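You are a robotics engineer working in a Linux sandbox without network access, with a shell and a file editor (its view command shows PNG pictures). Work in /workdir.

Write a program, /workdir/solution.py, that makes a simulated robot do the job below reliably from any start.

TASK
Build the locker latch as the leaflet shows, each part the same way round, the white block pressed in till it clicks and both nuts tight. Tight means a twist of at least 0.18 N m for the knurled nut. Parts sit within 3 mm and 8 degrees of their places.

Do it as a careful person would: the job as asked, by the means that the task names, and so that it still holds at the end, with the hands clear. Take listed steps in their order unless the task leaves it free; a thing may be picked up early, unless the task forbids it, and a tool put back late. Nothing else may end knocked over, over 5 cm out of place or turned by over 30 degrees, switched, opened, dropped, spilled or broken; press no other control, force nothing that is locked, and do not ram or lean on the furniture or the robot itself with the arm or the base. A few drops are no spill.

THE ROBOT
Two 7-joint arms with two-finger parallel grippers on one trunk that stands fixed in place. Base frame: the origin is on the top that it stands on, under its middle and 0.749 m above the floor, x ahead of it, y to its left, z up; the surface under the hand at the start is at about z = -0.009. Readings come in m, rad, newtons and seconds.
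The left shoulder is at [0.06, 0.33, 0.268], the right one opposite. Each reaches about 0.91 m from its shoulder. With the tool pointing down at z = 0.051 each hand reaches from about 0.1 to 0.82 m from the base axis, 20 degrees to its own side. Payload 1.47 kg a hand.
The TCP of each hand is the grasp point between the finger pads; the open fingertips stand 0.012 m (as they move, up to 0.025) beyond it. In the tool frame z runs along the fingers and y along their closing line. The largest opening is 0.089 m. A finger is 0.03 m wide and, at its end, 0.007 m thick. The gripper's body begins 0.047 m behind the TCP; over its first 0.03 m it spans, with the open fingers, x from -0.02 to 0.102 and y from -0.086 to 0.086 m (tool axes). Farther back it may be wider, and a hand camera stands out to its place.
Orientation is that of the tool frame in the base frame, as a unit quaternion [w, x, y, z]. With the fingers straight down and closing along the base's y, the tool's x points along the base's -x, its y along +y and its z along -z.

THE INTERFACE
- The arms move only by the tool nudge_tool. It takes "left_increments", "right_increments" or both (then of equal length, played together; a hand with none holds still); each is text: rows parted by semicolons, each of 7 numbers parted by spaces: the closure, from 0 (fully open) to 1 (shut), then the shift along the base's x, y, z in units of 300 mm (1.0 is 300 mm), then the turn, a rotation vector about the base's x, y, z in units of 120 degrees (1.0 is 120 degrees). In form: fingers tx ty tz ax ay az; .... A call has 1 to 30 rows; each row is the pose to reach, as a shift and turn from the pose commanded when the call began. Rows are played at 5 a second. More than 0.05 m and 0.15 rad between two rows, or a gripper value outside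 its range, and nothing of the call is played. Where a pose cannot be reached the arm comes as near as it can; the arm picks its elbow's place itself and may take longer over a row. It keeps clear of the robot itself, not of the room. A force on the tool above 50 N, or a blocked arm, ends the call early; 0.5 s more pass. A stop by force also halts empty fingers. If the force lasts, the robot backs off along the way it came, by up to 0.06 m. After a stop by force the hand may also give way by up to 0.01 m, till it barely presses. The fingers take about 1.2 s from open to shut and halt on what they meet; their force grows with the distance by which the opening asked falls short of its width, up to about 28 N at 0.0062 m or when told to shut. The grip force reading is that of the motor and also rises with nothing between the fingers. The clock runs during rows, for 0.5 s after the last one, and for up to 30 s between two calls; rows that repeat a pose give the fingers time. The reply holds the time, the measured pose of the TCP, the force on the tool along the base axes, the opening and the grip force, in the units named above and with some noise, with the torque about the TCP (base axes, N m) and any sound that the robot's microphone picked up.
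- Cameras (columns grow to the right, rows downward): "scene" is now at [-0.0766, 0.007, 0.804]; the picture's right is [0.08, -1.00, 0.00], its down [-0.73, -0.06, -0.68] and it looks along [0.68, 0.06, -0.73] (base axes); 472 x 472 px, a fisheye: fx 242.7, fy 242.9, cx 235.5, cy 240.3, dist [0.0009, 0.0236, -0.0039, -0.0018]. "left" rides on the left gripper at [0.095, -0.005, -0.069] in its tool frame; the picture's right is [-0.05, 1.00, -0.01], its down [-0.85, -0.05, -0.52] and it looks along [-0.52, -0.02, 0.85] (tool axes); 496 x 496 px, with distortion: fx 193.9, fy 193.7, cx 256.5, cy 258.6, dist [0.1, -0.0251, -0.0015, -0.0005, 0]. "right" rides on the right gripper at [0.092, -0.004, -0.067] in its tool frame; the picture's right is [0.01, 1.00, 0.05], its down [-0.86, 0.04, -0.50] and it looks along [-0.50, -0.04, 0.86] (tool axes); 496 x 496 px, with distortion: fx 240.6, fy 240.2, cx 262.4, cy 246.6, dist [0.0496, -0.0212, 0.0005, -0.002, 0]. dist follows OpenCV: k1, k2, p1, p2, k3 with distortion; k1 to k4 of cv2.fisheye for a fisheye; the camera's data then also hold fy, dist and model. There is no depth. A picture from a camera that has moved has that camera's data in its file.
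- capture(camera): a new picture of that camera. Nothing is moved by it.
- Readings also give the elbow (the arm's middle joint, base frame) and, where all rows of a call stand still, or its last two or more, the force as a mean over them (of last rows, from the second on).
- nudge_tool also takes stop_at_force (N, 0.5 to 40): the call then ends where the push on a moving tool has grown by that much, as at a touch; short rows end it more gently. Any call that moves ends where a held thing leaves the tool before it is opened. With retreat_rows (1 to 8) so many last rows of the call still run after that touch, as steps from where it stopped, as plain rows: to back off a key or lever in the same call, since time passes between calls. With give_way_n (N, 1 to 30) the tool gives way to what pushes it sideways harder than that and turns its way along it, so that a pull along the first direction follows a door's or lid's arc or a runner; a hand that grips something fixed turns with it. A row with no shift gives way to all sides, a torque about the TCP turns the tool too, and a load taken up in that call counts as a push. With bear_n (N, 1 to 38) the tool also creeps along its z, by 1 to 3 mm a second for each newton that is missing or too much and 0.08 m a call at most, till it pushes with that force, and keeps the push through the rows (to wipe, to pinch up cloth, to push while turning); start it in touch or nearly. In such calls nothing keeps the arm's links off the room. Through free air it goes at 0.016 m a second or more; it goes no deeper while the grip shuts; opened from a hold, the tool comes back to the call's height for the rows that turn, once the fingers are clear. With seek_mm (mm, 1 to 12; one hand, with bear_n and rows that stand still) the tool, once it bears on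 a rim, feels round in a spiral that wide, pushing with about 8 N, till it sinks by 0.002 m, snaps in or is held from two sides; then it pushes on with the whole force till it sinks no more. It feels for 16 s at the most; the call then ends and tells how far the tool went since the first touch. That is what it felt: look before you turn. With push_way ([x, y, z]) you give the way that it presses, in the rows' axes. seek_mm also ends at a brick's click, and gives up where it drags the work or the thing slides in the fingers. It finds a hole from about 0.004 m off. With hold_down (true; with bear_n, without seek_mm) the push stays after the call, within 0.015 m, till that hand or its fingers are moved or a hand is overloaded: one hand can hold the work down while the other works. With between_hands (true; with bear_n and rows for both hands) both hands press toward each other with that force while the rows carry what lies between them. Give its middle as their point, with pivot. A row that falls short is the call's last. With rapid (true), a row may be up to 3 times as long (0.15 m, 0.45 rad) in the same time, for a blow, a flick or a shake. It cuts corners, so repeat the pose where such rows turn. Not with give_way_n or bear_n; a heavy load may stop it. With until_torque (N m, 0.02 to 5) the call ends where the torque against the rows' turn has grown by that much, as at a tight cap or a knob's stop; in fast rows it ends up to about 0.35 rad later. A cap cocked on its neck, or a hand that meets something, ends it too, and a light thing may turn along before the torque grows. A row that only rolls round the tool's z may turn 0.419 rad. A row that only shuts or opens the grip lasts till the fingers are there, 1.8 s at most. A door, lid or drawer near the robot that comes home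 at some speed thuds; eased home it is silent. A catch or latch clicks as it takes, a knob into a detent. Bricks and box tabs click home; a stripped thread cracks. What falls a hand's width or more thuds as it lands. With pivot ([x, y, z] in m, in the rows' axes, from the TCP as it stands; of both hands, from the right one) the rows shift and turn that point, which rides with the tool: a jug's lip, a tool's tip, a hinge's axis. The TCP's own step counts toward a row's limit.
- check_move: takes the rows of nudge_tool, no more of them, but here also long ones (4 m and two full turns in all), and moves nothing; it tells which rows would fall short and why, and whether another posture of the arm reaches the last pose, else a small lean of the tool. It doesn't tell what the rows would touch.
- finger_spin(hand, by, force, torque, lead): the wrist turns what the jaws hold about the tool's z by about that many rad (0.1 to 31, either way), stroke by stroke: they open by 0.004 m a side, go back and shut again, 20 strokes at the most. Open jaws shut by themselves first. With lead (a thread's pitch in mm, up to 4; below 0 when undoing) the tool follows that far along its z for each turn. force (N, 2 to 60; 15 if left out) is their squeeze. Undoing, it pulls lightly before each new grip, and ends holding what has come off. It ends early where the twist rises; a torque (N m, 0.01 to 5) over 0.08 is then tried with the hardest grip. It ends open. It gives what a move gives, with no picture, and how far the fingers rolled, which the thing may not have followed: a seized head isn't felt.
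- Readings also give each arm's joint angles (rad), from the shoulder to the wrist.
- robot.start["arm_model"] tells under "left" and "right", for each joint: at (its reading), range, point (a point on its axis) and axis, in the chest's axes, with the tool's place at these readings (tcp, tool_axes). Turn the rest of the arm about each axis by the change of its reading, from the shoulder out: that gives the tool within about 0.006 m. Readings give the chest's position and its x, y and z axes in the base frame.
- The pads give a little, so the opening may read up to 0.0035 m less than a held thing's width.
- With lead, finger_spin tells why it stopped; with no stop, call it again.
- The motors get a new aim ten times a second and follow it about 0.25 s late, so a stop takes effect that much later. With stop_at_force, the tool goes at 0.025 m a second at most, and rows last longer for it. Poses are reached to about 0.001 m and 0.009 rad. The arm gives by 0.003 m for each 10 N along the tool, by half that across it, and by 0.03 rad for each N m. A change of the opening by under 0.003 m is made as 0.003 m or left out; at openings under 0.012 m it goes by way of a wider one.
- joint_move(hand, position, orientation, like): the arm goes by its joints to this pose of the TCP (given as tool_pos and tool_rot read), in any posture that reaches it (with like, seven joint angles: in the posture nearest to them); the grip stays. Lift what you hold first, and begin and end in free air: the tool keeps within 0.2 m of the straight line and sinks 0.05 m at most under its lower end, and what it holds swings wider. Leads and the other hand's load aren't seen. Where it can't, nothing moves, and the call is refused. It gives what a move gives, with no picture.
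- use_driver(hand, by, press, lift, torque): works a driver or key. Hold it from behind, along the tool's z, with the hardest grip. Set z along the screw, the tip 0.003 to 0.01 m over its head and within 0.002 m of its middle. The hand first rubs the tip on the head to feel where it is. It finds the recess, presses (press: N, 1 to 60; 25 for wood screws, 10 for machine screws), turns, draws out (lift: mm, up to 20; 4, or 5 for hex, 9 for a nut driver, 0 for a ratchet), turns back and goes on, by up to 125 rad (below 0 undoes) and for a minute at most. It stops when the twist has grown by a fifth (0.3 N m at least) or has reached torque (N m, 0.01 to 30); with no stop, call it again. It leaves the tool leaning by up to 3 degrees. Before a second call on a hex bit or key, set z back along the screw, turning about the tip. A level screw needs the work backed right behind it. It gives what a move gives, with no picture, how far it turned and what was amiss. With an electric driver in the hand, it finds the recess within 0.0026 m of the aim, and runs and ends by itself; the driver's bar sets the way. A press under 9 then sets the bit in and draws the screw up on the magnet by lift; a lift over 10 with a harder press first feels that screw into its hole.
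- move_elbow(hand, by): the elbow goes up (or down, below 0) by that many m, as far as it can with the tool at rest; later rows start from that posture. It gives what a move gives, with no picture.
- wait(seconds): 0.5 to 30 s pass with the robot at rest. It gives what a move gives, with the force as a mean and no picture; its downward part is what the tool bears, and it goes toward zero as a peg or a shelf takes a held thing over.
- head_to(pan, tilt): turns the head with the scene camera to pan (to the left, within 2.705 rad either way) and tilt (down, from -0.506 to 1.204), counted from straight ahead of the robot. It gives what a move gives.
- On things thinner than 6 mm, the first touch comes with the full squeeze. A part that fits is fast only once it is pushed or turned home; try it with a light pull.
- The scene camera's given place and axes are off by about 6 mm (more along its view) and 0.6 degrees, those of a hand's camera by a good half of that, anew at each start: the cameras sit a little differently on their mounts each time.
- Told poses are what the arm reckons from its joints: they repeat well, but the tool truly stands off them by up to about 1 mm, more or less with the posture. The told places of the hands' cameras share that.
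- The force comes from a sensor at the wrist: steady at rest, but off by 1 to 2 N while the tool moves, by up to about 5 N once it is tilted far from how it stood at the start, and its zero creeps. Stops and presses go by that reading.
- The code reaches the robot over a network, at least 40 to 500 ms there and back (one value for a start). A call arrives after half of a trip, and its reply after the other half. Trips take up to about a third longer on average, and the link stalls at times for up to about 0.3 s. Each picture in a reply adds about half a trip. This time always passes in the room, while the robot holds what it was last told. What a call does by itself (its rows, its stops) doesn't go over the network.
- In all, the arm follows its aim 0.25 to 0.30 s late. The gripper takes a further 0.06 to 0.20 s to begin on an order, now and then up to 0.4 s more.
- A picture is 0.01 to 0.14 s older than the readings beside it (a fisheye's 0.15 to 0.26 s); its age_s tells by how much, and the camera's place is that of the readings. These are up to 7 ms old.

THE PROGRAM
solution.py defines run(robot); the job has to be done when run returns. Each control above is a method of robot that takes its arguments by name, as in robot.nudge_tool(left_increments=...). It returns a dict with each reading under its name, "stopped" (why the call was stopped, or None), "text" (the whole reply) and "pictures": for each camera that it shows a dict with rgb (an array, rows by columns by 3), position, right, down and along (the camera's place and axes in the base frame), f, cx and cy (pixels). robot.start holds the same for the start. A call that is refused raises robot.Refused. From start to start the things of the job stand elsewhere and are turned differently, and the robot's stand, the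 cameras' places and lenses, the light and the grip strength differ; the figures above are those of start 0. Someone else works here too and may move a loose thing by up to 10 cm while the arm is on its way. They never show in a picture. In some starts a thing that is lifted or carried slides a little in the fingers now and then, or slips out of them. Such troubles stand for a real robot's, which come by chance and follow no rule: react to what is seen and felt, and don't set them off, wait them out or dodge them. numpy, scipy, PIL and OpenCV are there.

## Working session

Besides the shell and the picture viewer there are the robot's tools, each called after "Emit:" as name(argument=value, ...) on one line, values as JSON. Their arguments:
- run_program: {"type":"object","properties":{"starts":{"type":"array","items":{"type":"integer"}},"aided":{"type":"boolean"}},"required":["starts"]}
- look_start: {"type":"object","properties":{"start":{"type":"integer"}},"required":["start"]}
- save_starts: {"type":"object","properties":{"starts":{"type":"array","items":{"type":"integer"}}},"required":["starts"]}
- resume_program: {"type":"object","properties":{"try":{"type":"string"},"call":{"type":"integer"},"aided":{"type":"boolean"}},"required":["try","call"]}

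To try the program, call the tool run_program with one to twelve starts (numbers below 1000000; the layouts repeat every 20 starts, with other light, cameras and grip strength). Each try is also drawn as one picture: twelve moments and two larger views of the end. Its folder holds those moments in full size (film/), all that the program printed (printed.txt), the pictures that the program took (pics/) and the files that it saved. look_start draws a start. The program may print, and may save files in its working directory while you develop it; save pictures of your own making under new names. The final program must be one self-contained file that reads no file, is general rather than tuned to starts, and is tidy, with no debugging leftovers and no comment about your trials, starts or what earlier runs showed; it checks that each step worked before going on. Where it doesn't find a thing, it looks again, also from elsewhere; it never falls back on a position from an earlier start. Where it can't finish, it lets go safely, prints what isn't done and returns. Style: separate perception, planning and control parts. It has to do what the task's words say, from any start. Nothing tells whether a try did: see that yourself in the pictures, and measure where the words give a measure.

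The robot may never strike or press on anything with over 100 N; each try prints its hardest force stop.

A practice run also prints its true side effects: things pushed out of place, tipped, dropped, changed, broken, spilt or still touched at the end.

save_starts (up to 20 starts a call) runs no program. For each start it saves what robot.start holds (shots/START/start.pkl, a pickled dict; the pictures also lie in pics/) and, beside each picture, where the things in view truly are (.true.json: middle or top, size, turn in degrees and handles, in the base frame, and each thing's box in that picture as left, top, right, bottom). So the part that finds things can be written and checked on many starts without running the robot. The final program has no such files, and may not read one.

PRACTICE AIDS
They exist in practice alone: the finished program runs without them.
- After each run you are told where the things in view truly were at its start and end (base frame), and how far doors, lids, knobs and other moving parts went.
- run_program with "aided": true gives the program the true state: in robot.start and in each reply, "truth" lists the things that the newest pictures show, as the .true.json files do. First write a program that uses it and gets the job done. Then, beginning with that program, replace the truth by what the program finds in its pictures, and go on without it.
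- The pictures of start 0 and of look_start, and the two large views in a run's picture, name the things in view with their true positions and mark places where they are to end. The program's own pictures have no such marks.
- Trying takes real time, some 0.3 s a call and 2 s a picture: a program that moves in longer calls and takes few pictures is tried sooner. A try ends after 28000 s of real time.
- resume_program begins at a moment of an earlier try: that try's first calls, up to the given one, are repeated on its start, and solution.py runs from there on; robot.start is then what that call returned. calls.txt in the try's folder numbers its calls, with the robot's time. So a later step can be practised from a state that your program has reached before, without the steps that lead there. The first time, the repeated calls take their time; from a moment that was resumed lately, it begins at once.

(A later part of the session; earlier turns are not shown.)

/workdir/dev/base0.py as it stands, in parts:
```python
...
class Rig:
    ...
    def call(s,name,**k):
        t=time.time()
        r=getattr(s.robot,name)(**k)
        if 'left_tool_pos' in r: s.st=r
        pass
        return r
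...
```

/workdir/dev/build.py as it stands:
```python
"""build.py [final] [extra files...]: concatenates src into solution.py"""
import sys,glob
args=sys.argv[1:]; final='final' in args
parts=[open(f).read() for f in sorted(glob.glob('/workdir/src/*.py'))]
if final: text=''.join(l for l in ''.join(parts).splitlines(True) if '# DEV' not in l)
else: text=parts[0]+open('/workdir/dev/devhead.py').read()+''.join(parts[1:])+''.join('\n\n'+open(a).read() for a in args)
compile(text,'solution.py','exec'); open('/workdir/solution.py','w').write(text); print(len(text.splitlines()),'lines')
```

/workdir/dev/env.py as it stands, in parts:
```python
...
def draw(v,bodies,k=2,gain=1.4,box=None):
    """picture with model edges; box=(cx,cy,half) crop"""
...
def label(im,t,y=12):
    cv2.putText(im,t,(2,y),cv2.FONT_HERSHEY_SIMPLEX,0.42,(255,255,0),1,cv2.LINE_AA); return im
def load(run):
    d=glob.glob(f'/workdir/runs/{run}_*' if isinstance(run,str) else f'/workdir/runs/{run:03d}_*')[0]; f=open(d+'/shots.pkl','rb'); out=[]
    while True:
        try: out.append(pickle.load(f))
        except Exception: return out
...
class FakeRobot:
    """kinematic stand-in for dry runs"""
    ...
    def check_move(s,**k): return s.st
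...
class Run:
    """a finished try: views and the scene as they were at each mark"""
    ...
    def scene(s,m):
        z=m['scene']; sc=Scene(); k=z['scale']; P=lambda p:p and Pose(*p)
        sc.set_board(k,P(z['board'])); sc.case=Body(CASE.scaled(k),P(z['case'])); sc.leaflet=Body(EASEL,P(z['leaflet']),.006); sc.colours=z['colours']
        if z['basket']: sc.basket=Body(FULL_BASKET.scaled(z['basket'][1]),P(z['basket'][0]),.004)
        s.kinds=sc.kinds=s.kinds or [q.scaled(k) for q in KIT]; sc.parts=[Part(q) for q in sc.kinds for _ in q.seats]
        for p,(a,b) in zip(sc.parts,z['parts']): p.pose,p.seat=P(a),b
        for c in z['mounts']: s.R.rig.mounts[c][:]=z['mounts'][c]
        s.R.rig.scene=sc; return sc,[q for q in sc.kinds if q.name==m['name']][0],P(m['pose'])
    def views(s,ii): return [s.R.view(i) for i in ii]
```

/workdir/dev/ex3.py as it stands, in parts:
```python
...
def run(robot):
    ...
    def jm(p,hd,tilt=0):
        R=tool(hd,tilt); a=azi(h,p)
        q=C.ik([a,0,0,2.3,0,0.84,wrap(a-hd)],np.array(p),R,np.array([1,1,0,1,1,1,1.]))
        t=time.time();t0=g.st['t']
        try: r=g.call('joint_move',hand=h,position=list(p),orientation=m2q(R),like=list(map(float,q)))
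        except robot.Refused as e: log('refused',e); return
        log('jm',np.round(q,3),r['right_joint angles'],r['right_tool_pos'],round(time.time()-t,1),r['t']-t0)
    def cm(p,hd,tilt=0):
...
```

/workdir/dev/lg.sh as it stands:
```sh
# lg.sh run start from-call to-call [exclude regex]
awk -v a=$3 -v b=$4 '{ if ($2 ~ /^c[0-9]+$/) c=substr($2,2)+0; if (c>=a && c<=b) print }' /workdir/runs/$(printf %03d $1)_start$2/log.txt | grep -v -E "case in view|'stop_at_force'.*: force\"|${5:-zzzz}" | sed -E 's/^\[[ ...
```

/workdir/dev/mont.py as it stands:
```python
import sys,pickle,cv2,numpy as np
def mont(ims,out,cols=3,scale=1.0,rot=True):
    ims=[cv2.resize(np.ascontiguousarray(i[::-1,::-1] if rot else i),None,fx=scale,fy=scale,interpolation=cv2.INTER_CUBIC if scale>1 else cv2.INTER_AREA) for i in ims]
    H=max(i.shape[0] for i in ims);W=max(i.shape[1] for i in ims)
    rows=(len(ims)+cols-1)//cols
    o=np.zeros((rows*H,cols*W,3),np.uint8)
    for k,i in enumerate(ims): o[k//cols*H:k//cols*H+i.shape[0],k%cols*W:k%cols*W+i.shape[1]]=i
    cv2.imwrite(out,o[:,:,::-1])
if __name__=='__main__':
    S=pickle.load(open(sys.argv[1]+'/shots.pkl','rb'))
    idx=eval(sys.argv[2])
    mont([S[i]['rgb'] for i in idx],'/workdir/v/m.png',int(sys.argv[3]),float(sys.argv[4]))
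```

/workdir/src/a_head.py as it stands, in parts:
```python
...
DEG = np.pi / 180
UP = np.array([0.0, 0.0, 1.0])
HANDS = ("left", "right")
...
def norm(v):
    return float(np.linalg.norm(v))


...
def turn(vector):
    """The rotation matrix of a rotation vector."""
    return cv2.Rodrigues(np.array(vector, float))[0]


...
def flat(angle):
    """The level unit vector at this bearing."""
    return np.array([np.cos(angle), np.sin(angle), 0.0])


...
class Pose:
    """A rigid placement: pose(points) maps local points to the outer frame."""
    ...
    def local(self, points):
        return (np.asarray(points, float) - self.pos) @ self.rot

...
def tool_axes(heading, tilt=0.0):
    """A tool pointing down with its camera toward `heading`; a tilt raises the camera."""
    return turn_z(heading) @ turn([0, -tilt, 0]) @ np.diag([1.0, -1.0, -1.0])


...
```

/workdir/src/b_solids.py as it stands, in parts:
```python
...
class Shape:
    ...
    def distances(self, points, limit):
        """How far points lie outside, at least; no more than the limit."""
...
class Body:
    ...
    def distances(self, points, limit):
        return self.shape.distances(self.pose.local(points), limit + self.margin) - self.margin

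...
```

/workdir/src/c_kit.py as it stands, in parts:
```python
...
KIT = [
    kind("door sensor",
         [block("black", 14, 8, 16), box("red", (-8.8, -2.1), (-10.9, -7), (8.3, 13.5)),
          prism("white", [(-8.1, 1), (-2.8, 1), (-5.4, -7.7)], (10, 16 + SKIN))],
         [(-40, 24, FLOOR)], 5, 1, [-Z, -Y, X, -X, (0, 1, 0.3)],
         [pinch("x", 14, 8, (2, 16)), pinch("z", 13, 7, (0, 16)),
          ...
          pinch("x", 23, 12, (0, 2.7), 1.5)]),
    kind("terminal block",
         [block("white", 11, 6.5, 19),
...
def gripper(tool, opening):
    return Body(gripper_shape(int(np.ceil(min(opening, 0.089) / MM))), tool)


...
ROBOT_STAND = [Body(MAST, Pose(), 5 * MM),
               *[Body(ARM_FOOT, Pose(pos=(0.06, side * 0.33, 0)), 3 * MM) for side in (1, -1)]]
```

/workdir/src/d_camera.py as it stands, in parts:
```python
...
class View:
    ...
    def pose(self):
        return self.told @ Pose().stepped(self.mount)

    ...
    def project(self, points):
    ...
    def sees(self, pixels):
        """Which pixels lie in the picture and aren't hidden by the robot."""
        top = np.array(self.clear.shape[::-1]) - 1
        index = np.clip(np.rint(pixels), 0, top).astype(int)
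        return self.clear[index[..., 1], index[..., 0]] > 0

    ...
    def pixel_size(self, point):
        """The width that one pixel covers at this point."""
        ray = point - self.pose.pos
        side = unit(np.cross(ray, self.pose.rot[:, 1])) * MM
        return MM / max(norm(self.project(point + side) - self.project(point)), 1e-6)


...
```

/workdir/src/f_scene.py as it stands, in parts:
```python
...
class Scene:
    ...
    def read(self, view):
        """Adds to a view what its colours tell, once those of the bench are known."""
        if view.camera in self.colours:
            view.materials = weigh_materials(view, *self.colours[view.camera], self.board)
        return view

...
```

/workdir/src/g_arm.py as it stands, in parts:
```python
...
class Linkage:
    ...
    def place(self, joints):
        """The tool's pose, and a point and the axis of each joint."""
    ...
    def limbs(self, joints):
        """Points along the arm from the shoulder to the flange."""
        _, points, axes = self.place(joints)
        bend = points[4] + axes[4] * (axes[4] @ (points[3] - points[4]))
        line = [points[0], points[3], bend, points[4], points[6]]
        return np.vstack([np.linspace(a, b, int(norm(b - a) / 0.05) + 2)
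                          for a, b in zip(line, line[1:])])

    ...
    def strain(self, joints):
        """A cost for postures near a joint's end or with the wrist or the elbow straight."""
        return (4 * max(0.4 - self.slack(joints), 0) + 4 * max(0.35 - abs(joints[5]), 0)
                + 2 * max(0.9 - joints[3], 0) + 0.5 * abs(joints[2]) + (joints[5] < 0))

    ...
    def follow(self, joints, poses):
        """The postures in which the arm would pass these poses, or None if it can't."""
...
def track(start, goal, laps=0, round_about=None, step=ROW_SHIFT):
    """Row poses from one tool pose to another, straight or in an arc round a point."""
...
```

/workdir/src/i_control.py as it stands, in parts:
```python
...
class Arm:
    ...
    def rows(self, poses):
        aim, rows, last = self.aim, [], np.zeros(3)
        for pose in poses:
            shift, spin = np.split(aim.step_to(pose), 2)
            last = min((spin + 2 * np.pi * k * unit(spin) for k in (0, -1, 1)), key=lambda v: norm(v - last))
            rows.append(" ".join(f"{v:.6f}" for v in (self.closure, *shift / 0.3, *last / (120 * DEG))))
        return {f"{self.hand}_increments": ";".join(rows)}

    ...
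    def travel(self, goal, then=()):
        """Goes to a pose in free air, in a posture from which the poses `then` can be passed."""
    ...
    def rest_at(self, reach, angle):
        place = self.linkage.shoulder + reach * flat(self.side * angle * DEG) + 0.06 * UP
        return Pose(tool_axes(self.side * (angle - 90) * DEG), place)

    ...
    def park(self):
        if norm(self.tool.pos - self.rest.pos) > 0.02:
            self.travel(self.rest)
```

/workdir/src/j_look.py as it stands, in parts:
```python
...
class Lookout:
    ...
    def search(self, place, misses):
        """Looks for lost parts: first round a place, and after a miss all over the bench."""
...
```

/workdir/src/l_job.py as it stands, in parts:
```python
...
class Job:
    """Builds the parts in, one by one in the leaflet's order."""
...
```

```bash
cd /workdir && cat > dev/t_a.py <<'E'
exec(open('/workdir/dev/env.py').read())
def line(L,q):
    tool,P,A=L.place(q); names=['sh','el','p4','wr','fl','tcp']; pts=[P[0]*[1,1,0],P[0],P[3],P[4],P[5],P[6],tool.pos]
    out=[];lab=[]
    for i,(a,b) in enumerate(zip(pts,pts[1:])):
        for f in np.linspace(0,1,21): out.append(a+(b-a)*f); lab.append(i+f)
    return np.array(out),lab,tool
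for d,h,q,call,what in [('16:2','left',[1.44,0.28,0.05,2.21,0.2,0.52,2.3],184,'all'),('16:2','right',[1.44,0.26,0.04,2.14,-0.21,0.76,1.79],271,'limit'),('16:7','right',[1.25,0.18,-0.02,2.02,0.18,0.93,-1.51],286,'limit'),('16:7','right',[0.63,0.52,0.78,2.06,-0.33,0.79,-1.78],256,'row2'),('16:12','right',[1.,0.61,0.35,1.78,-0.35,0.67,0.41],227,'all'),('16:7','right',[1.67,0.34,-0.26,2.19,-0.04,0.53,0.89],266,'ok'),('16:7','right',[1.46,0.18,0.07,2.19,0.17,0.71,-1.27],283,'ok')]:
    r=Run(d); p=min(r.S,key=lambda p:abs(p['call']-call)); o=[x for x in HANDS if x!=h][0]; L={a.hand:a.linkage for a in r.R.rig.arms}
    A,la,t=line(L[h],np.array(q)); B,lb,t2=line(L[o],np.array(p['st'][o+'_joint angles'])); D=cdist(A,B); i,j=np.unravel_index(D.argmin(),D.shape)
    g=gripper(t,.089); G=g.pose(g.shape.points); E=cdist(G,B); k,l=np.unravel_index(E.argmin(),E.shape)
    print(d,h,what,'%.3f at %.2f/%.2f'%(D.min(),la[i],lb[j]),A[i],B[j],'grip %.3f'%E.min(),G[k],lb[l],'tcp',t.pos,'other',t2.pos,np.array(p['st'][o+'_joint angles']),p['call'])
print([norm(a-b) for a,b in zip(L[h].points,L[h].points[1:])], norm(L[h].points[6]-L[h].tool.pos))
E
python3 dev/t_a.py; W=260 bash dev/lg.sh 16 7 290 320 | head -30
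```

```text
16:2 left all 0.154 at 6.00/0.30 [ 0.09 -0.18  0.08] [ 0.06 -0.33  0.08] grip 0.108 [ 0.08 -0.22  0.16] 0.6000000000000001 tcp [ 0.09 -0.18  0.08] other [ 0.21 -0.66  0.33] [-0.28 -0.55 -0.65  2.14 -0.32  1.46 -1.25] 183
16:2 right limit 0.180 at 5.00/0.90 [0.11 0.16 0.24] [0.06 0.33 0.24] grip 0.102 [0.12 0.24 0.15] 0.55 tcp [0.13 0.15 0.09] other [0.21 0.66 0.33] [-0.03 -0.66 -0.79  2.13 -0.46  1.52 -1.12] 277
16:7 right limit 0.225 at 6.00/0.60 [0.2  0.16 0.16] [0.06 0.33 0.16] grip 0.124 [0.13 0.23 0.27] 1.0 tcp [0.2  0.16 0.16] other [0.21 0.66 0.33] [-0.76 -0.43 -0.3   2.15 -0.13  1.41 -1.45] 279
16:7 right row2 0.187 at 6.00/0.20 [0.14 0.16 0.06] [0.06 0.33 0.05] grip 0.099 [0.11 0.24 0.12] 0.45 tcp [0.14 0.16 0.06] other [0.21 0.66 0.33] [-0.76 -0.43 -0.3   2.15 -0.13  1.41 -1.45] 255
16:12 right all 0.176 at 5.95/0.25 [0.22 0.26 0.07] [0.06 0.33 0.07] grip 0.088 [0.14 0.29 0.12] 0.45 tcp [0.22 0.26 0.06] other [0.21 0.66 0.33] [-0.64 -0.45 -0.39  2.15 -0.17  1.41 -1.41] 226
16:7 right ok 0.188 at 6.00/0.20 [0.15 0.17 0.06] [0.06 0.33 0.05] grip 0.100 [0.11 0.24 0.12] 0.45 tcp [0.15 0.17 0.06] other [0.21 0.66 0.33] [-0.76 -0.43 -0.3   2.15 -0.13  1.41 -1.45] 264
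16:7 right ok 0.169 at 6.00/0.45 [0.06 0.16 0.12] [0.06 0.33 0.12] grip 0.094 [0.09 0.24 0.18] 0.65 tcp [0.06 0.16 0.12] other [0.21 0.66 0.33] [-0.76 -0.43 -0.3   2.15 -0.13  1.41 -1.45] 279
[0.0, 0.29306983809324355, 0.05252542241619765, 0.3511085587108352, 0.0, 0.12324325539355085] 0.14980006675565935
c290 s65 > check_move {} {'right hand would fall short': 'row 1 (row 1: the arm would meet the other arm; short by 0.029 m and 0.0 rad; no clear posture reaches the last pose from here; it does with the tool turned by [0.262, 0.454, 0.0] rad about the base axe
c290 s65 swing right False [1.25 0.18 -0.02 2.02 0.18 0.93 -1.51] [1.28 0.23 0. 1.97 0.17 0.92 -1.45]
c292 s65 > joint_move {'hand': 'right', 'position': array([0.28, 0.04, 0.18])} {}
c293 s65 > nudge_tool {} {'right hand out of reach, approached as far as the arm can': 'row 5 (row 5: the arm would meet the other arm; short by 0.032 m and 0.052 rad)'}
c293 s65 miss [-17.22 26.16 -3.63 1.86 1.41 58.65] [1.2 0.16 0.02 2.05 0.17 0.91 -1.44]
c293 s65 no view the right arm fell short: None
c293 s65 door ejector [65.66 212.61 6.06] 1.343 0.03511
c294 s65 > check_move {} {'right hand would fall short': 'row 1, 2, 3 (row 1: the arm would meet the other arm; short by 0.038 m and 0.0 rad; another posture of the arm reaches the last pose)'}
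c295 s65 > check_move {} {'right hand would fall short': 'row 1, 2, 3, 4 (row 1: the arm would meet the other arm; short by 0.028 m and 0.0 rad; another posture of the arm reaches the last pose)'}
c296 s65 > check_move {} {'right hand would fall short': 'row 1, 2, 3 (row 1: the arm would meet the other arm; short by 0.038 m and 0.0 rad; another posture of the arm reaches the last pose)'}
c297 s65 > check_move {} {'right hand would fall short': 'row 1, 2, 3, 4 (row 1: the arm would meet the other arm; short by 0.028 m and 0.0 rad; another posture of the arm reaches the last pose)'}
c297 s65 swing right False [1.2 0.16 0.02 2.05 0.17 0.91 -1.44] [1.41 0.3 0. 2.13 0.21 0.66 -1.32]
c299 s65 > joint_move {'hand': 'right', 'position': array([0.28, 0.04, 0.18])} {}
c305 s67 > check_move {} {'right hand would fall short': 'row 1, 2, 3, 4, 5, 6, 7, 8, 9, 10, 11, 12, 13, 14, 15, 16, 17, 18 (row 1: the arm would meet the other arm; short by 0.076 m and 0.0 rad; another posture of the arm reaches the last pose)'}
c306 s67 > check_move {} {'right hand would fall short': 'row 1, 2, 3, 4, 5, 6, 7, 8, 9, 10, 11, 12, 13, 14, 15, 16, 17, 18 (row 1: the arm would meet the other arm; short by 0.076 m and 0.0 rad; another posture of the arm reaches the last pose)'}
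c306 s67 swing right False [1.48 0.32 0.12 2.19 0.14 0.56 -1.1 ] [1.51 0.33 0. 2.19 -0.18 0.52 0.84]
c308 s67 > joint_move {'hand': 'right', 'position': array([0.28, 0.04, 0.18])} {}
c310 s68 inspect door ejector [61.82 213.89 0.66] 1.505 0.09369
c310 s68 transfer door ejector seat right 3.525 11.41 [0. 8.3 33.69] [-0.26 0. -0.97] [-0.26 0. -0.97]
c312 s68 > check_move {} {'right hand would fall short': 'row 1, 2, 3, 4, 5, 6, 7, 8, 9, 10, 11, 12, 13, 14, 15, 16, 17, 18, 19 (row 1: the arm would meet the other arm; short by 0.01 m and 0.0 rad; no clear posture reaches the last pose from here; it does wit
c313 s68 > check_move {} {'right hand would fall short': 'row 1, 2, 3, 4, 5, 6, 7, 8, 9, 10, 11, 12, 13, 14, 15, 16, 17, 18, 19 (row 1: the arm would meet the other arm; short by 0.01 m and 0.0 rad; no clear posture reaches the last pose from here; it does wit
c313 s68 swing right False [1.47 0.33 0.04 2.2 -0.21 0.52 0.86] [1.48 0.41 0. 2.07 0.43 0.6 1.64]
c314 s68 > nudge_tool {} {'right hand out of reach, approached as far as the arm can': 'row 1 (row 1: the arm would meet the other arm; short by 0.016 m and 0.0 rad)'}
c314 s68 miss [176.3 -133.89 105.7 0. 0. -447.11] [1.46 0.29 0.05 2.19 -0.2 0.56 0.85]
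c314 s68 SETBACK door ejector the right arm fell short: None
c315 s68 > nudge_tool {} {'right hand out of reach, approached as far as the arm can': 'row 1 (row 1: the arm would meet the other arm; short by 0.008 m and 0.0 rad)'}
c315 s68 miss [-1.49 -1.84 29.92 0. 0. 0. ] [1.46 0.29 0.05 2.19 -0.2 0.56 0.85]
```

```bash
cd /workdir && cat > dev/t_a.py <<'E'
exec(open('/workdir/dev/env.py').read())
names=[k.name for k in KIT]
for d in sorted(glob.glob('/workdir/shots/*'),key=lambda d:(int(d.split('/')[-1])%20,int(d.split('/')[-1]))):
    n=int(d.split('/')[-1])
    if n>100: continue
    T=FakeRobot(n).start['truth']; D=sorted((round(min(norm(np.array(t['centre'][:2])-[.06,s*.33]) for s in (1,-1)),3),t['name'],t['centre'][:2]) for t in T if t['name'] in names)
    print(n,len(D),[x for x in D if x[0]<.23])
for d,nm in (('16:7','door ejector'),('16:12','terminal block'),('16:2','terminal block')):
    last=None
    for p in Run(d).S:
        for t in p['st'].get('truth') or []:
            if t['name']==nm and (last is None or norm(np.subtract(t['centre'],last))>.004): last=t['centre']; print(d,p['call'],p['tag'],last,np.round(p['st']['left_tool_pos'],2),np.round(p['st']['right_tool_pos'],2))
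print(Run('16:2').R.rig.arms[0].linkage.limits.T)
E
python3 dev/t_a.py
```

```text
0 13 [(0.151, 'brass bush', [0.204, 0.284]), (0.153, 'door ejector', [0.212, 0.345])]
1 13 [(0.173, 'door ejector', [0.233, 0.336]), (0.195, 'brass bush', [0.225, 0.226])]
2 12 [(0.17, 'knurled nut', [0.225, -0.29]), (0.198, 'spacer', [0.246, -0.399]), (0.215, 'door ejector', [0.187, 0.157])]
3 13 [(0.143, 'knurled nut', [0.202, -0.344]), (0.172, 'brass bush', [0.212, 0.249])]
4 14 [(0.174, 'knurled nut', [0.212, -0.245]), (0.188, 'brass bush', [0.212, 0.22]), (0.192, 'door ejector', [0.153, 0.162])]
24 13 [(0.174, 'knurled nut', [0.212, -0.245]), (0.193, 'door ejector', [0.153, 0.161])]
44 13 [(0.174, 'knurled nut', [0.212, -0.245]), (0.192, 'door ejector', [0.153, 0.162])]
64 14 [(0.174, 'knurled nut', [0.212, -0.245]), (0.188, 'brass bush', [0.212, 0.22]), (0.192, 'door ejector', [0.153, 0.162])]
84 14 [(0.174, 'knurled nut', [0.212, -0.245]), (0.188, 'brass bush', [0.212, 0.22]), (0.192, 'door ejector', [0.153, 0.162])]
5 12 [(0.136, 'door ejector', [0.191, 0.366]), (0.14, 'terminal block', [0.151, -0.223]), (0.141, 'knurled nut', [0.113, -0.199])]
6 11 [(0.177, 'brass bush', [0.237, 0.325]), (0.178, 'knurled nut', [0.234, -0.291]), (0.19, 'brass bush', [0.245, 0.286])]
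7 11 [(0.134, 'door ejector', [0.127, 0.214]), (0.184, 'brass bush', [0.238, 0.284])]
8 11 [(0.184, 'door ejector', [0.166, 0.179])]
9 9 [(0.139, 'knurled nut', [0.115, -0.202]), (0.213, 'door sensor', [0.269, 0.369])]
10 10 []
11 12 [(0.119, 'brass bush', [0.168, 0.279]), (0.14, 'brass bush', [0.189, 0.384]), (0.181, 'door ejector', [0.233, 0.382]), (0.192, 'knurled nut', [0.248, -0.289]), (0.223, 'door sensor', [0.275, 0.272])]
12 12 [(0.096, 'terminal block', [0.131, -0.266]), (0.182, 'latch pawl', [0.242, 0.339]), (0.221, 'knurled nut', [0.269, -0.257])]
13 12 [(0.171, 'terminal block', [0.152, -0.186]), (0.197, 'brass bush', [0.255, 0.355]), (0.216, 'knurled nut', [0.239, -0.209])]
14 13 [(0.141, 'door ejector', [0.164, 0.235]), (0.161, 'spacer', [0.205, -0.261]), (0.205, 'relay circuit', [0.264, 0.345]), (0.21, 'knurled nut', [0.257, -0.402]), (0.227, 'latch pawl', [0.271, 0.245])]
15 11 [(0.208, 'knurled nut', [0.161, -0.148]), (0.211, 'door sensor', [0.264, 0.276]), (0.214, 'solenoid', [0.234, 0.205]), (0.22, 'spacer', [0.28, -0.317]), (0.229, 'door ejector', [0.21, 0.157])]
35 11 [(0.208, 'knurled nut', [0.161, -0.148]), (0.211, 'door sensor', [0.264, 0.276]), (0.214, 'solenoid', [0.234, 0.205]), (0.22, 'spacer', [0.28, -0.317]), (0.229, 'door ejector', [0.21, 0.157])]
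55 13 [(0.134, 'brass bush', [0.187, 0.288]), (0.148, 'spacer', [0.162, -0.223]), (0.208, 'knurled nut', [0.161, -0.148]), (0.211, 'door sensor', [0.264, 0.276]), (0.214, 'solenoid', [0.234, 0.205]), (0.22, 'spacer', [0.28, -0.317]), (0.229, 'door ejector', [0.21, 0.157])]
75 12 [(0.134, 'brass bush', [0.187, 0.288]), (0.208, 'knurled nut', [0.161, -0.148]), (0.211, 'door sensor', [0.264, 0.276]), (0.214, 'solenoid', [0.234, 0.205]), (0.22, 'spacer', [0.28, -0.317]), (0.229, 'door ejector', [0.21, 0.157])]
95 11 [(0.134, 'brass bush', [0.187, 0.288]), (0.208, 'knurled nut', [0.161, -0.148]), (0.211, 'door sensor', [0.264, 0.276]), (0.214, 'solenoid', [0.234, 0.205]), (0.229, 'door ejector', [0.21, 0.157])]
16 11 [(0.141, 'door ejector', [0.07, 0.189]), (0.182, 'knurled nut', [0.222, -0.248]), (0.199, 'latch claw', [0.21, 0.199]), (0.208, 'solenoid', [0.254, 0.406]), (0.214, 'knurled nut', [0.273, -0.314])]
17 10 [(0.201, 'door ejector', [0.261, 0.332])]
18 13 [(0.131, 'knurled nut', [0.168, -0.256]), (0.136, 'door ejector', [0.192, 0.298]), (0.21, 'brass bush', [0.261, 0.392]), (0.222, 'brass bush', [0.25, 0.444])]
19 11 [(0.152, 'brass bush', [0.207, 0.291]), (0.228, 'knurled nut', [0.14, -0.117])]
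16:7 7 head [0.127, 0.214, 0.001] [0.32 0.33 0.33] [ 0.32 -0.33  0.33]
16:7 261 close [0.062, 0.214, 0.001] [0.21 0.66 0.33] [0.18 0.21 0.06]
16:12 31 calib [0.131, -0.266, -0.001] [0.32 0.02 0.15] [ 0.21 -0.66  0.33]
16:2 25 calib [0.061, -0.128, -0.002] [0.29 0.03 0.09] [ 0.21 -0.66  0.33]
16:2 215 close [0.35, 0.178, 0.012] [0.21 0.66 0.33] [0.35 0.13 0.06]
16:2 233 above [0.369, -0.06, 0.03] [0.21 0.66 0.33] [ 0.37 -0.06  0.06]
16:2 242 close [0.369, -0.06, 0.018] [0.21 0.66 0.33] [ 0.36 -0.11  0.06]
[[-3.05 -2.02 -3.05 -0.05 -3.05 -1.66 -3.05]
 [ 3.05  2.06  3.05  3.16  3.05  3.11  3.05]]
```

```bash
cd /workdir && cat > dev/x_self.py <<'E'
def run(robot):
    job = Job(robot); rig = job.rig; rng = np.random.default_rng(int(robot.start["left_tool_pos"][0] * 1e5)); out = []
    for arm in sorted(rig.arms, key=lambda arm: norm(arm.tool.pos - arm.rest.pos)): arm.park()
    L, R = rig.arms
    L.rest = L.rest_at(0.36, 65); L.park()
    rig.arm = R
    for h0 in (0, 120, 240):
        R.travel(Pose(tool_axes(h0 * DEG), (0.33, -0.1, 0.33)))
        for n in range(170):
            what = ("own", "own", "other", "mast")[n % 4]
            c = {"own": R.linkage.shoulder, "other": L.linkage.shoulder, "mast": np.zeros(3)}[what] * [1, 1, 0]
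            b = {"own": rng.uniform(0, 50), "other": rng.uniform(-60, -25), "mast": rng.uniform(-30, 30)}[what] * DEG
            z = rng.choice([0.015, 0.03, 0.06, 0.12, 0.2]); lean = rng.choice([0, 0, 15, 30, 45, 60]) * DEG; la = b + rng.choice([0, 0, 45, -45, 90, -90]) * DEG
            rot = turn(np.cross(UP, flat(la)) * lean) @ tool_axes((h0 + rng.choice([-60, -30, 0, 30])) * DEG + b)
            R.closure = rng.choice([0, 0.7]); rs = np.r_[0.34, 0.34, 0.32 - 0.01 * np.arange(28)]
            poses = [Pose(rot, c + flat(b) * r + UP * z) for r in rs]
            try: t = robot.check_move(**R.rows(poses))["text"]
            except robot.Refused as e: t = "REF " + str(e)
            out.append(dict(what=what, c=c, b=b, z=z, lean=lean, la=la, rot=rot, closure=R.closure, rs=rs, text=t, q=R.joints, tool=(R.tool.rot, R.tool.pos)))
        R.closure = 0
        _pk.dump(out, open("self.pkl", "wb"))
E
python3 dev/build.py dev/x_self.py
```

```text
2412 lines
```

Emit:
run_program(starts=[12,4], aided=true)

```text
start 12: the program ran to its end; ended at 67 s after 523 calls; force stops 0; side effects: none; picture: runs/018_start12/film.png
truly, at the start (base frame, m): brass bush middle [0.23, 0.111, 0.013], turned -1.0 degrees; latch claw middle [0.444, 0.306, 0.01], turned -176.0 degrees; latch pawl middle [0.242, 0.339, 0.01], turned 138.0 degrees; solenoid middle [0.311, 0.328, 0.013], turned -52.0 degrees; door sensor middle [0.397, 0.215, 0.012], turned 161.0 degrees; relay circuit middle [0.361, 0.291, 0.013], turned -28.0 degrees; spacer middle [0.236, -0.026, 0.015], turned 172.0 degrees; spacer middle [0.297, -0.315, 0.015], turned 100.0 degrees; latch cover middle [0.437, -0.205, 0.022], turned 106.0 degrees; terminal block middle [0.131, -0.266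, -0.001], turned 139.0 degrees; knurled nut middle [0.269, -0.257, 0.011], turned -143.0 degrees; knurled nut middle [0.348, -0.225, 0.011], turned -93.0 degrees; leaflet middle [0.618, 0.045, 0.125], turned -80.0 degrees; latch kit board middle [0.352, 0.001, 0.002], turned -80.0 degrees; latch case middle [0.319, -0.005, 0.024], turned -80.0 degrees; red t-shirt middle [0.324, 0.511, 0.029], its own corners (two of the hem, then the upper outer ends) [[0.256, 0.507, -0.002], [0.317, 0.51, -0.002], [0.372, 0.428, -0.001], [0.257, 0.563, -0.003]], the middle of its top edge [0.428, 0.505, -0.002], 19% lying open
truly, at the end (base frame, m): brass bush middle [0.16, 0.146, 0.002], turned 79.0 degrees; brass bush middle [0.23, 0.111, 0.013], turned -1.0 degrees; latch claw middle [0.444, 0.306, 0.01], turned -176.0 degrees; latch pawl middle [0.242, 0.339, 0.01], turned 138.0 degrees; solenoid middle [0.311, 0.328, 0.013], turned -52.0 degrees; door sensor middle [0.397, 0.215, 0.012], turned 161.0 degrees; door ejector middle [0.183, 0.261, 0.012], turned -39.0 degrees; relay circuit middle [0.361, 0.291, 0.013], turned -28.0 degrees; spacer middle [0.236, -0.026, 0.015], turned 172.0 degrees; spacer middle [0.297, -0.315, 0.015], turned 100.0 degrees; latch cover middle [0.437, -0.205, 0.022], turned 106.0 degrees; terminal block middle [0.131, -0.266, -0.001], turned 139.0 degrees; knurled nut middle [0.269, -0.257, 0.011], turned -143.0 degrees; knurled nut middle [0.348, -0.225, 0.011], turned -93.0 degrees; latch case middle [0.319, -0.005, 0.024], turned -80.0 degrees; latch kit board middle [0.352, 0.001, 0.002], turned -80.0 degrees

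start 4: the program ran to its end; ended at 129 s after 523 calls; force stops 0; side effects: none; picture: runs/018_start4/film.png
truly, at the start (base frame, m): brass bush middle [0.212, 0.22, 0.012], turned -149.0 degrees; brass bush middle [0.263, 0.122, 0.012], turned 89.0 degrees; latch claw middle [0.42, 0.093, 0.009], turned -120.0 degrees; latch pawl middle [0.414, 0.318, 0.009], turned 90.0 degrees; solenoid middle [0.455, -0.112, 0.013], turned 136.0 degrees; door sensor middle [0.441, 0.172, 0.011], turned -103.0 degrees; door ejector middle [0.153, 0.162, 0.0], turned 5.0 degrees; relay circuit middle [0.399, 0.233, 0.012], turned -158.0 degrees; spacer middle [0.495, -0.006, 0.014], turned -110.0 degrees; spacer middle [0.295, -0.37, 0.014], turned -160.0 degrees; latch cover middle [0.443, -0.243, 0.022], turned 86.0 degrees; terminal block middle [0.338, -0.203, 0.01], turned -76.0 degrees; knurled nut middle [0.212, -0.245, -0.001], turned -155.0 degrees; knurled nut middle [0.336, -0.326, 0.011], turned 83.0 degrees; leaflet middle [0.629, -0.008, 0.124], turned -86.0 degrees; latch case middle [0.33, -0.025, 0.023], turned -84.0 degrees
truly, at the end (base frame, m): brass bush middle [0.212, 0.22, 0.012], turned -149.0 degrees; brass bush middle [0.263, 0.122, 0.012], turned 89.0 degrees; latch claw middle [0.42, 0.093, 0.009], turned -120.0 degrees; latch pawl middle [0.414, 0.318, 0.009], turned 90.0 degrees; solenoid middle [0.455, -0.112, 0.013], turned 136.0 degrees; door sensor middle [0.441, 0.172, 0.011], turned -103.0 degrees; door ejector middle [0.153, 0.162, 0.0], turned 5.0 degrees; relay circuit middle [0.399, 0.233, 0.012], turned -158.0 degrees; spacer middle [0.495, -0.006, 0.014], turned -110.0 degrees; latch cover middle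 [0.443, -0.243, 0.022], turned 86.0 degrees; terminal block middle [0.338, -0.203, 0.01], turned -76.0 degrees; knurled nut middle [0.212, -0.245, -0.001], turned -155.0 degrees; knurled nut middle [0.336, -0.326, 0.011], turned 83.0 degrees; latch case middle [0.33, -0.025, 0.023], turned -84.0 degrees; latch kit board middle [0.363, -0.021, 0.001], turned -84.0 degrees; red t-shirt middle [0.365, 0.49, 0.028], its own corners (two of the hem, then the upper outer ends) [[0.298, 0.489, -0.003], [0.359, 0.489, -0.003], [0.409, 0.404, -0.003], [0.302, 0.546, -0.003]], the middle of its top edge [0.47, 0.478, -0.003], 19% lying open
```

```bash
cd /workdir && cat > dev/t_a.py <<'E'
exec(open('/workdir/dev/env.py').read())
import re,collections
O=sum((pickle.load(open(f,'rb')) for f in glob.glob('runs/018_*/self.pkl')),[])
C=collections.Counter(); D=[]
for o in O:
    m=re.search(r'fall short: row ([\d, ]+) \(row \d+: (.*?); short by ([\d.]+) m and ([\d.]+) rad',o['text'])
    why=m.group(2) if m else ('REF' if o['text'].startswith('REF') else 'ok')
    C[o['what'],re.sub(r'[\d.]+','#',why)]+=1
    if m: o['rows']=list(map(int,m.group(1).split(','))); o['why']=why; o['short']=float(m.group(3)); o['rad']=float(m.group(4)); D.append(o)
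for k in sorted(C): print(k,C[k])
pickle.dump(D,open('dev/self.pkl','wb'))
for what in ('own','other','mast'):
  print(what)
  for z in (.015,.03,.06,.12,.2):
    row=[]
    for lean in (0,15,30,45,60):
        v=[o['rs'][o['rows'][0]-1]+.01 for o in D if o['what']==what and o['z']==z and abs(o['lean']/DEG-lean)<1 and (lean==0 or abs(o['la']-o['b'])<.01) and o['rows'][0]>2]
        row.append('%d: %s'%(lean,np.round(np.percentile(v,[0,50,100])*100).astype(int) if v else '-'))
    print('  ',z,*row)
E
python3 dev/t_a.py
```

```text
('mast', 'joint # at its end (# is at the shoulder)') 6
('mast', 'joint #, # at its end (# is at the shoulder)') 1
('mast', 'ok') 60
('mast', 'the arm is stretched') 2
('mast', 'the arm would meet the other arm') 4
('mast', "the arm would meet the robot's body") 179
('other', 'joint # at its end (# is at the shoulder)') 18
('other', 'joint #, # at its end (# is at the shoulder)') 3
('other', 'the arm is stretched') 5
('other', 'the arm would meet the other arm') 63
('other', "the arm would meet the robot's body") 163
('own', 'joint # at its end (# is at the shoulder)') 58
('own', 'joint #, # at its end (# is at the shoulder)') 29
('own', "the arm would meet the robot's body") 429
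own
   0.015 0: [18 18 27] 15: [13 14 21] 30: [ 8 10 14] 45: [10 13 13] 60: [ 7 12 12]
   0.03 0: [18 18 26] 15: [11 14 20] 30: [ 9 12 14] 45: [ 9 11 13] 60: [12 12 12]
   0.06 0: [17 17 19] 15: [11 13 14] 30: [11 12 14] 45: [ 9 13 13] 60: [11 11 11]
   0.12 0: [12 14 19] 15: [10 12 14] 30: [ 9 12 13] 45: [ 9 10 12] 60: [ 8 10 11]
   0.2 0: [12 15 19] 15: [10 13 16] 30: [12 12 13] 45: [10 11 12] 60: [ 8 10 10]
other
   0.015 0: [12 15 31] 15: [10 13 33] 30: [ 8 10 11] 45: [11 12 13] 60: [11 12 12]
   0.03 0: [12 14 31] 15: [11 22 32] 30: [10 14 17] 45: [11 13 13] 60: [10 12 12]
   0.06 0: [13 13 16] 15: [29 29 29] 30: [ 9  9 13] 45: [9 9 9] 60: [11 11 11]
   0.12 0: [13 15 17] 15: [12 15 18] 30: [ 9 12 12] 45: [11 11 11] 60: [10 10 11]
   0.2 0: [13 16 31] 15: [12 13 14] 30: [10 10 10] 45: [10 10 10] 60: -
mast
   0.015 0: [ 8 10 12] 15: [ 8 10 11] 30: [ 8 11 11] 45: [ 8  9 10] 60: [7 9 9]
   0.03 0: [ 7 11 24] 15: [11 11 11] 30: [ 8  9 10] 45: [8 8 9] 60: [7 7 7]
   0.06 0: [ 7  8 18] 15: [9 9 9] 30: [8 8 8] 45: [8 8 8] 60: [6 6 7]
   0.12 0: [7 7 9] 15: - 30: - 45: - 60: -
   0.2 0: [ 6  7 15] 15: - 30: - 45: - 60: -
```

```bash
cd /workdir && cat > dev/t_a.py <<'E'
exec(open('/workdir/dev/env.py').read())
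D=pickle.load(open('dev/self.pkl','rb')); arms=Run('16:2').R.rig.arms; L=arms[1].linkage
res={}
for o in D:
    i=o['rows'][0]-1
    if 'meet' not in o['why']: continue
    r=o['rs'][i]+min(o['short'],.01); tool=Pose(o['rot'],o['c']+flat(o['b'])*r+UP*o['z']); g=gripper(tool,(1-o['closure'])*.089); G=g.pose(g.shape.points)
    d=np.linalg.norm((G-o['c'])[:,:2],axis=1); d2=d+np.maximum(G[:,2]-.33,0); k=d2.argmin()
    ax=tool(np.outer(np.linspace(0,-.25,26),UP)); da=np.linalg.norm((ax-o['c'])[:,:2],axis=1)
    q=L.follow(o['q'],track(Pose(*o['tool']),Pose(o['rot'],o['c']+flat(o['b'])*.34+UP*o['z']))+track(Pose(o['rot'],o['c']+flat(o['b'])*.34+UP*o['z']),tool)); q=q and q[-1]
    res.setdefault((o['what'],o['why'][-8:],i<2),[]).append((round(d2[k]*1000),round(r*1000),round(o['short']*1000),round(G[k,2]*1000),(tool.local(G[k])*1000).round().astype(int).tolist(),o['z'],round(o['lean']/DEG),None if q is None else q.round(1).tolist(),len(o['rows'])))
for k,v in sorted(res.items()):
    v.sort(key=lambda x:x[0]); print(k,len(v),np.percentile([x[0] for x in v],[0,10,50,75,90,97,100]))
    for x in (v[::6] if 'arm' in k[1] else v[-5:]): print('    ',*x)
E
python3 dev/t_a.py
```

```text
('mast', "t's body", False) 167 [  1.     6.6   37.    51.    92.   147.22 221.  ]
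     158 240 10 93 [17, 88, -63] 0.03 0 [-0.1, -0.6, 1.3, 2.9, 1.1, 0.7, 2.8] 19
     169 249 9 116 [-17, -88, -61] 0.06 60 None 20
     183 248 8 105 [-16, 71, -62] 0.06 60 None 20
     188 236 6 76 [-55, 22, -78] 0.03 60 [0.4, 0.0, 0.3, 3.1, 2.6, 1.0, -1.0] 19
     221 300 10 297 [110, -14, -62] 0.2 30 None 25
('mast', "t's body", True) 12 [234.   234.   234.   247.75 259.3  267.37 271.  ]
     234 350 22 155 [116, -1, -95] 0.06 0 None 30
     246 350 95 135 [114, 21, -84] 0.06 60 None 30
     253 350 31 282 [110, -9, -62] 0.2 15 None 30
     260 350 17 208 [110, 1, -62] 0.12 15 None 30
     271 350 70 127 [110, -11, -62] 0.03 30 None 30
('mast', 'ther arm', False) 4 [ 56.    58.7   73.    99.25 132.1  147.43 154.  ]
     56 95 5 189 [-55, 21, -77] 0.12 45 [0.7, 0.5, 0.8, 2.0, -0.3, 1.7, 1.8] 5
('other', "t's body", False) 124 [ 50.    61.3   77.    87.   181.2  226.72 245.  ]
     223 307 7 99 [17, 88, -63] 0.03 15 None 26
     235 290 12 83 [17, 71, -61] 0.015 15 None 24
     241 310 10 263 [17, 71, -63] 0.2 0 None 26
     241 310 10 93 [17, 71, -63] 0.03 0 None 26
     245 320 10 125 [-17, 88, -61] 0.12 60 [-0.2, -1.1, 1.8, 2.4, 2.9, -0.1, 1.1] 25
('other', "t's body", True) 39 [234.  234.  242.  271.  281.  285.3 299. ]
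     281 350 69 123 [17, 71, -63] 0.06 0 None 30
     281 350 100 93 [17, 71, -63] 0.03 0 None 30
     281 350 59 263 [17, 71, -63] 0.2 0 None 30
     286 350 170 124 [110, 1, -62] 0.015 30 None 30
     299 350 25 107 [17, 71, -61] 0.03 15 None 30
('other', 'ther arm', False) 63 [ 53.    58.    68.    84.5   91.8  103.42 108.  ]
     53 129 9 181 [-17, 88, -61] 0.12 0 None 8
     58 135 5 91 [-17, 88, -61] 0.03 0 None 9
     62 150 11 205 [-1, -88, -85] 0.12 0 [0.9, 0.4, 0.6, 1.9, -0.3, 0.9, 1.1] 10
     64 127 7 191 [-48, -48, -176] 0.015 0 [0.9, 0.7, 0.6, 1.8, -0.5, 0.8, 2.2] 8
     66 164 4 294 [116, -22, -94] 0.2 0 [0.9, 0.3, 0.5, 1.8, -0.1, 1.1, -0.1] 12
     68 135 5 263 [-17, -71, -63] 0.2 0 [0.8, 0.4, 0.7, 1.7, -0.3, 1.2, 1.4] 9
     71 138 8 263 [-17, -71, -63] 0.2 0 [0.9, 0.5, 0.6, 1.6, -0.3, 1.2, 1.2] 9
     79 150 13 205 [1, -71, -85] 0.12 0 [0.8, 0.5, 0.7, 1.9, -0.4, 0.9, 1.0] 10
     86 144 4 278 [-55, -22, -78] 0.2 0 [0.6, 0.5, 1.0, 1.7, -0.4, 1.2, 2.0] 10
     90 165 5 278 [11, -88, -62] 0.2 15 [0.7, 0.1, 0.7, 2.1, -0.1, 0.7, 0.8] 12
     103 180 10 256 [-17, -88, -61] 0.2 60 None 13
('own', "t's body", False) 424 [ 42.    59.    71.5   83.25  96.7  125.   282.  ]
     154 270 10 110 [116, 1, -95] 0.015 0 None 17
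     154 267 7 122 [116, -22, -94] 0.03 30 None 22
     154 270 10 110 [116, -1, -95] 0.015 0 None 17
     160 240 13 71 [17, -88, -61] 0.015 60 [1.0, 0.4, 0.5, 2.6, -1.0, 1.3, -0.6] 19
     282 320 10 147 [110, 19, -62] 0.06 60 [-0.9, -1.1, 2.0, 2.0, 0.3, 1.5, 3.0] 27
('own', "t's body", True) 5 [240.   240.   244.   244.   245.2  245.76 246.  ]
     240 350 33 142 [116, -22, -94] 0.06 45 None 19
     240 350 64 112 [116, -22, -94] 0.03 45 None 21
     244 350 26 253 [112, -21, -71] 0.2 60 None 27
     244 350 74 83 [112, -21, -71] 0.03 60 None 30
     246 350 23 135 [114, 21, -84] 0.06 60 None 16
```

```bash
cd /workdir && cat >> dev/t_a.py <<'E'
print('=====')
for key in [('own',"t's body",False),('other',"t's body",False),('mast',"t's body",False),('other',"t's body",True),('mast',"t's body",True)]:
    v=[x for x in res[key] if x[7]]; print(key,len(v),v and np.percentile([x[0] for x in v],[0,10,50,75,90,97,100]))
    for x in v[-(24 if key[0]=='own' else 8)::2]:
        P=L.place(np.array(x[7]))[1]; lim=L.limbs(np.array(x[7])); print('    ',*x[:-1],'wrist',round(norm((P[4]-L.shoulder)[:2])*1000),round(P[4][2]*1000),'mast',round(ROBOT_STAND[0].distances(lim,.3).min()*1000), 'strain %.1f'%L.strain(np.array(x[7])))
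E
python3 dev/t_a.py | sed -n '/=====/,$p'
```

```text
=====
('own', "t's body", False) 301 [ 42.  59.  72.  82.  89. 105. 282.]
     91 150 11 60 [-17, 71, -61] 0.015 60 [0.1, 0.3, -0.2, 2.8, 0.7, 1.1, 0.0] wrist 229 195 mast 280 strain 0.3
     93 135 5 145 [-17, 71, -61] 0.06 30 [0.2, -0.5, 0.5, 3.0, -0.0, 1.0, 1.4] wrist 176 312 mast 195 strain 1.2
     94 125 5 209 [1, 71, -62] 0.12 30 [-0.2, -0.6, 0.3, 2.9, 0.1, 1.4, 1.4] wrist 188 364 mast 253 strain 0.7
     96 129 9 55 [14, -20, 24] 0.06 45 [0.9, -0.1, 0.3, 2.8, -0.2, 1.2, -1.5] wrist 240 287 mast 112 strain 0.3
     97 130 11 25 [-14, 20, 24] 0.03 45 [-0.0, -0.0, 0.5, 2.8, -0.3, 1.1, 1.7] wrist 240 264 mast 223 strain 0.4
     97 130 13 52 [-14, -21, 24] 0.06 30 [0.4, -0.4, -0.2, 3.0, -0.1, 1.1, -1.0] wrist 177 303 mast 263 strain 1.1
     101 170 10 80 [17, 71, -63] 0.015 30 [-0.1, -0.3, 0.3, 3.1, 0.9, 0.8, 0.9] wrist 151 265 mast 269 strain 1.5
     105 136 6 119 [1, 71, -62] 0.03 30 [-0.2, -0.2, 0.4, 3.0, 0.1, 0.9, 1.5] wrist 181 266 mast 267 strain 1.2
     106 176 6 78 [-17, 71, -63] 0.015 30 [-0.1, -0.3, -0.0, 3.1, 0.8, 0.7, 0.5] wrist 151 267 mast 278 strain 1.4
     107 138 8 119 [1, -71, -62] 0.03 30 [0.2, -0.2, -0.2, 2.9, -0.1, 0.9, -1.5] wrist 210 288 mast 280 strain 0.7
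     111 167 7 308 [110, -19, -62] 0.2 45 [-0.1, -0.9, 1.1, 2.6, 0.2, 1.7, 2.9] wrist 269 397 mast 85 strain 1.5
     160 240 13 71 [17, -88, -61] 0.015 60 [1.0, 0.4, 0.5, 2.6, -1.0, 1.3, -0.6] wrist 291 203 mast 38 strain 0.2
('other', "t's body", False) 86 [ 50.    62.    74.5   83.    88.5   96.35 245.  ]
     91 125 5 16 [-14, -21, 24] 0.015 45 [0.8, 0.7, 0.5, 2.0, 1.1, 0.4, -0.1] wrist 450 213 mast 142 strain 0.2
     93 136 6 144 [16, -71, -62] 0.06 30 [1.3, 0.4, 0.2, 2.2, 0.9, 0.0, -0.3] wrist 405 267 mast 93 strain 1.5
     95 127 7 27 [0, -20, 25] 0.03 45 [0.8, 0.8, 0.4, 1.7, 0.7, 0.8, -0.5] wrist 516 229 mast 179 strain 0.2
     183 234 4 129 [-55, -21, -77] 0.06 45 [1.6, 0.5, 0.0, 2.4, 1.2, -0.7, 1.2] wrist 344 186 mast 44 strain 1.0
('mast', "t's body", False) 129 [  1.     3.    35.    47.    55.   109.12 188.  ]
     63 116 6 57 [-17, -66, -55] 0.015 60 [0.7, 0.8, 0.6, 2.0, -0.1, 1.5, 0.4] wrist 446 187 mast 91 strain 0.3
     68 110 10 114 [-16, 71, -62] 0.03 30 [0.2, -0.4, 1.2, 2.9, 1.8, 0.6, 1.7] wrist 211 278 mast 89 strain 1.2
     115 169 9 89 [-17, 71, -61] 0.06 45 [0.7, -0.5, 0.9, 3.1, 3.0, 0.3, 0.1] wrist 151 270 mast 149 strain 2.0
     158 240 10 93 [17, 88, -63] 0.03 0 [-0.1, -0.6, 1.3, 2.9, 1.1, 0.7, 2.8] wrist 210 282 mast 118 strain 1.2
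('other', "t's body", True) 0 []
('mast', "t's body", True) 0 []
```

```bash
cd /workdir && cat > dev/t_a.py <<'E'
exec(open('/workdir/dev/env.py').read())
r=Run('16:12'); sc,k,p=r.scene(r.M[-1]); P=np.array([.131,-.266,0]); ims=[]
for i,s in enumerate(r.S):
    if s['cam']=='scene' and i>0 or any(t['name']=='terminal block' for t in s['st']['truth']) and norm(s['position']-P)<.42:
        v=r.views([i])[0]; c=v.project(P[None])[0]; h=.06/v.pixel_size(P)
        if 0<c.min() and c.max()<490: ims.append(label(draw(v,[ROBOT_STAND[2]],220,1.4,(*c,h)),f'{i} {s["cam"]} {s["tag"]} {v.sees(c[None])[0]}'))
print(len(ims)); mont(ims[:12],'/workdir/v/a.png',6,1,False)
E
python3 dev/t_a.py
```

```text
17
```

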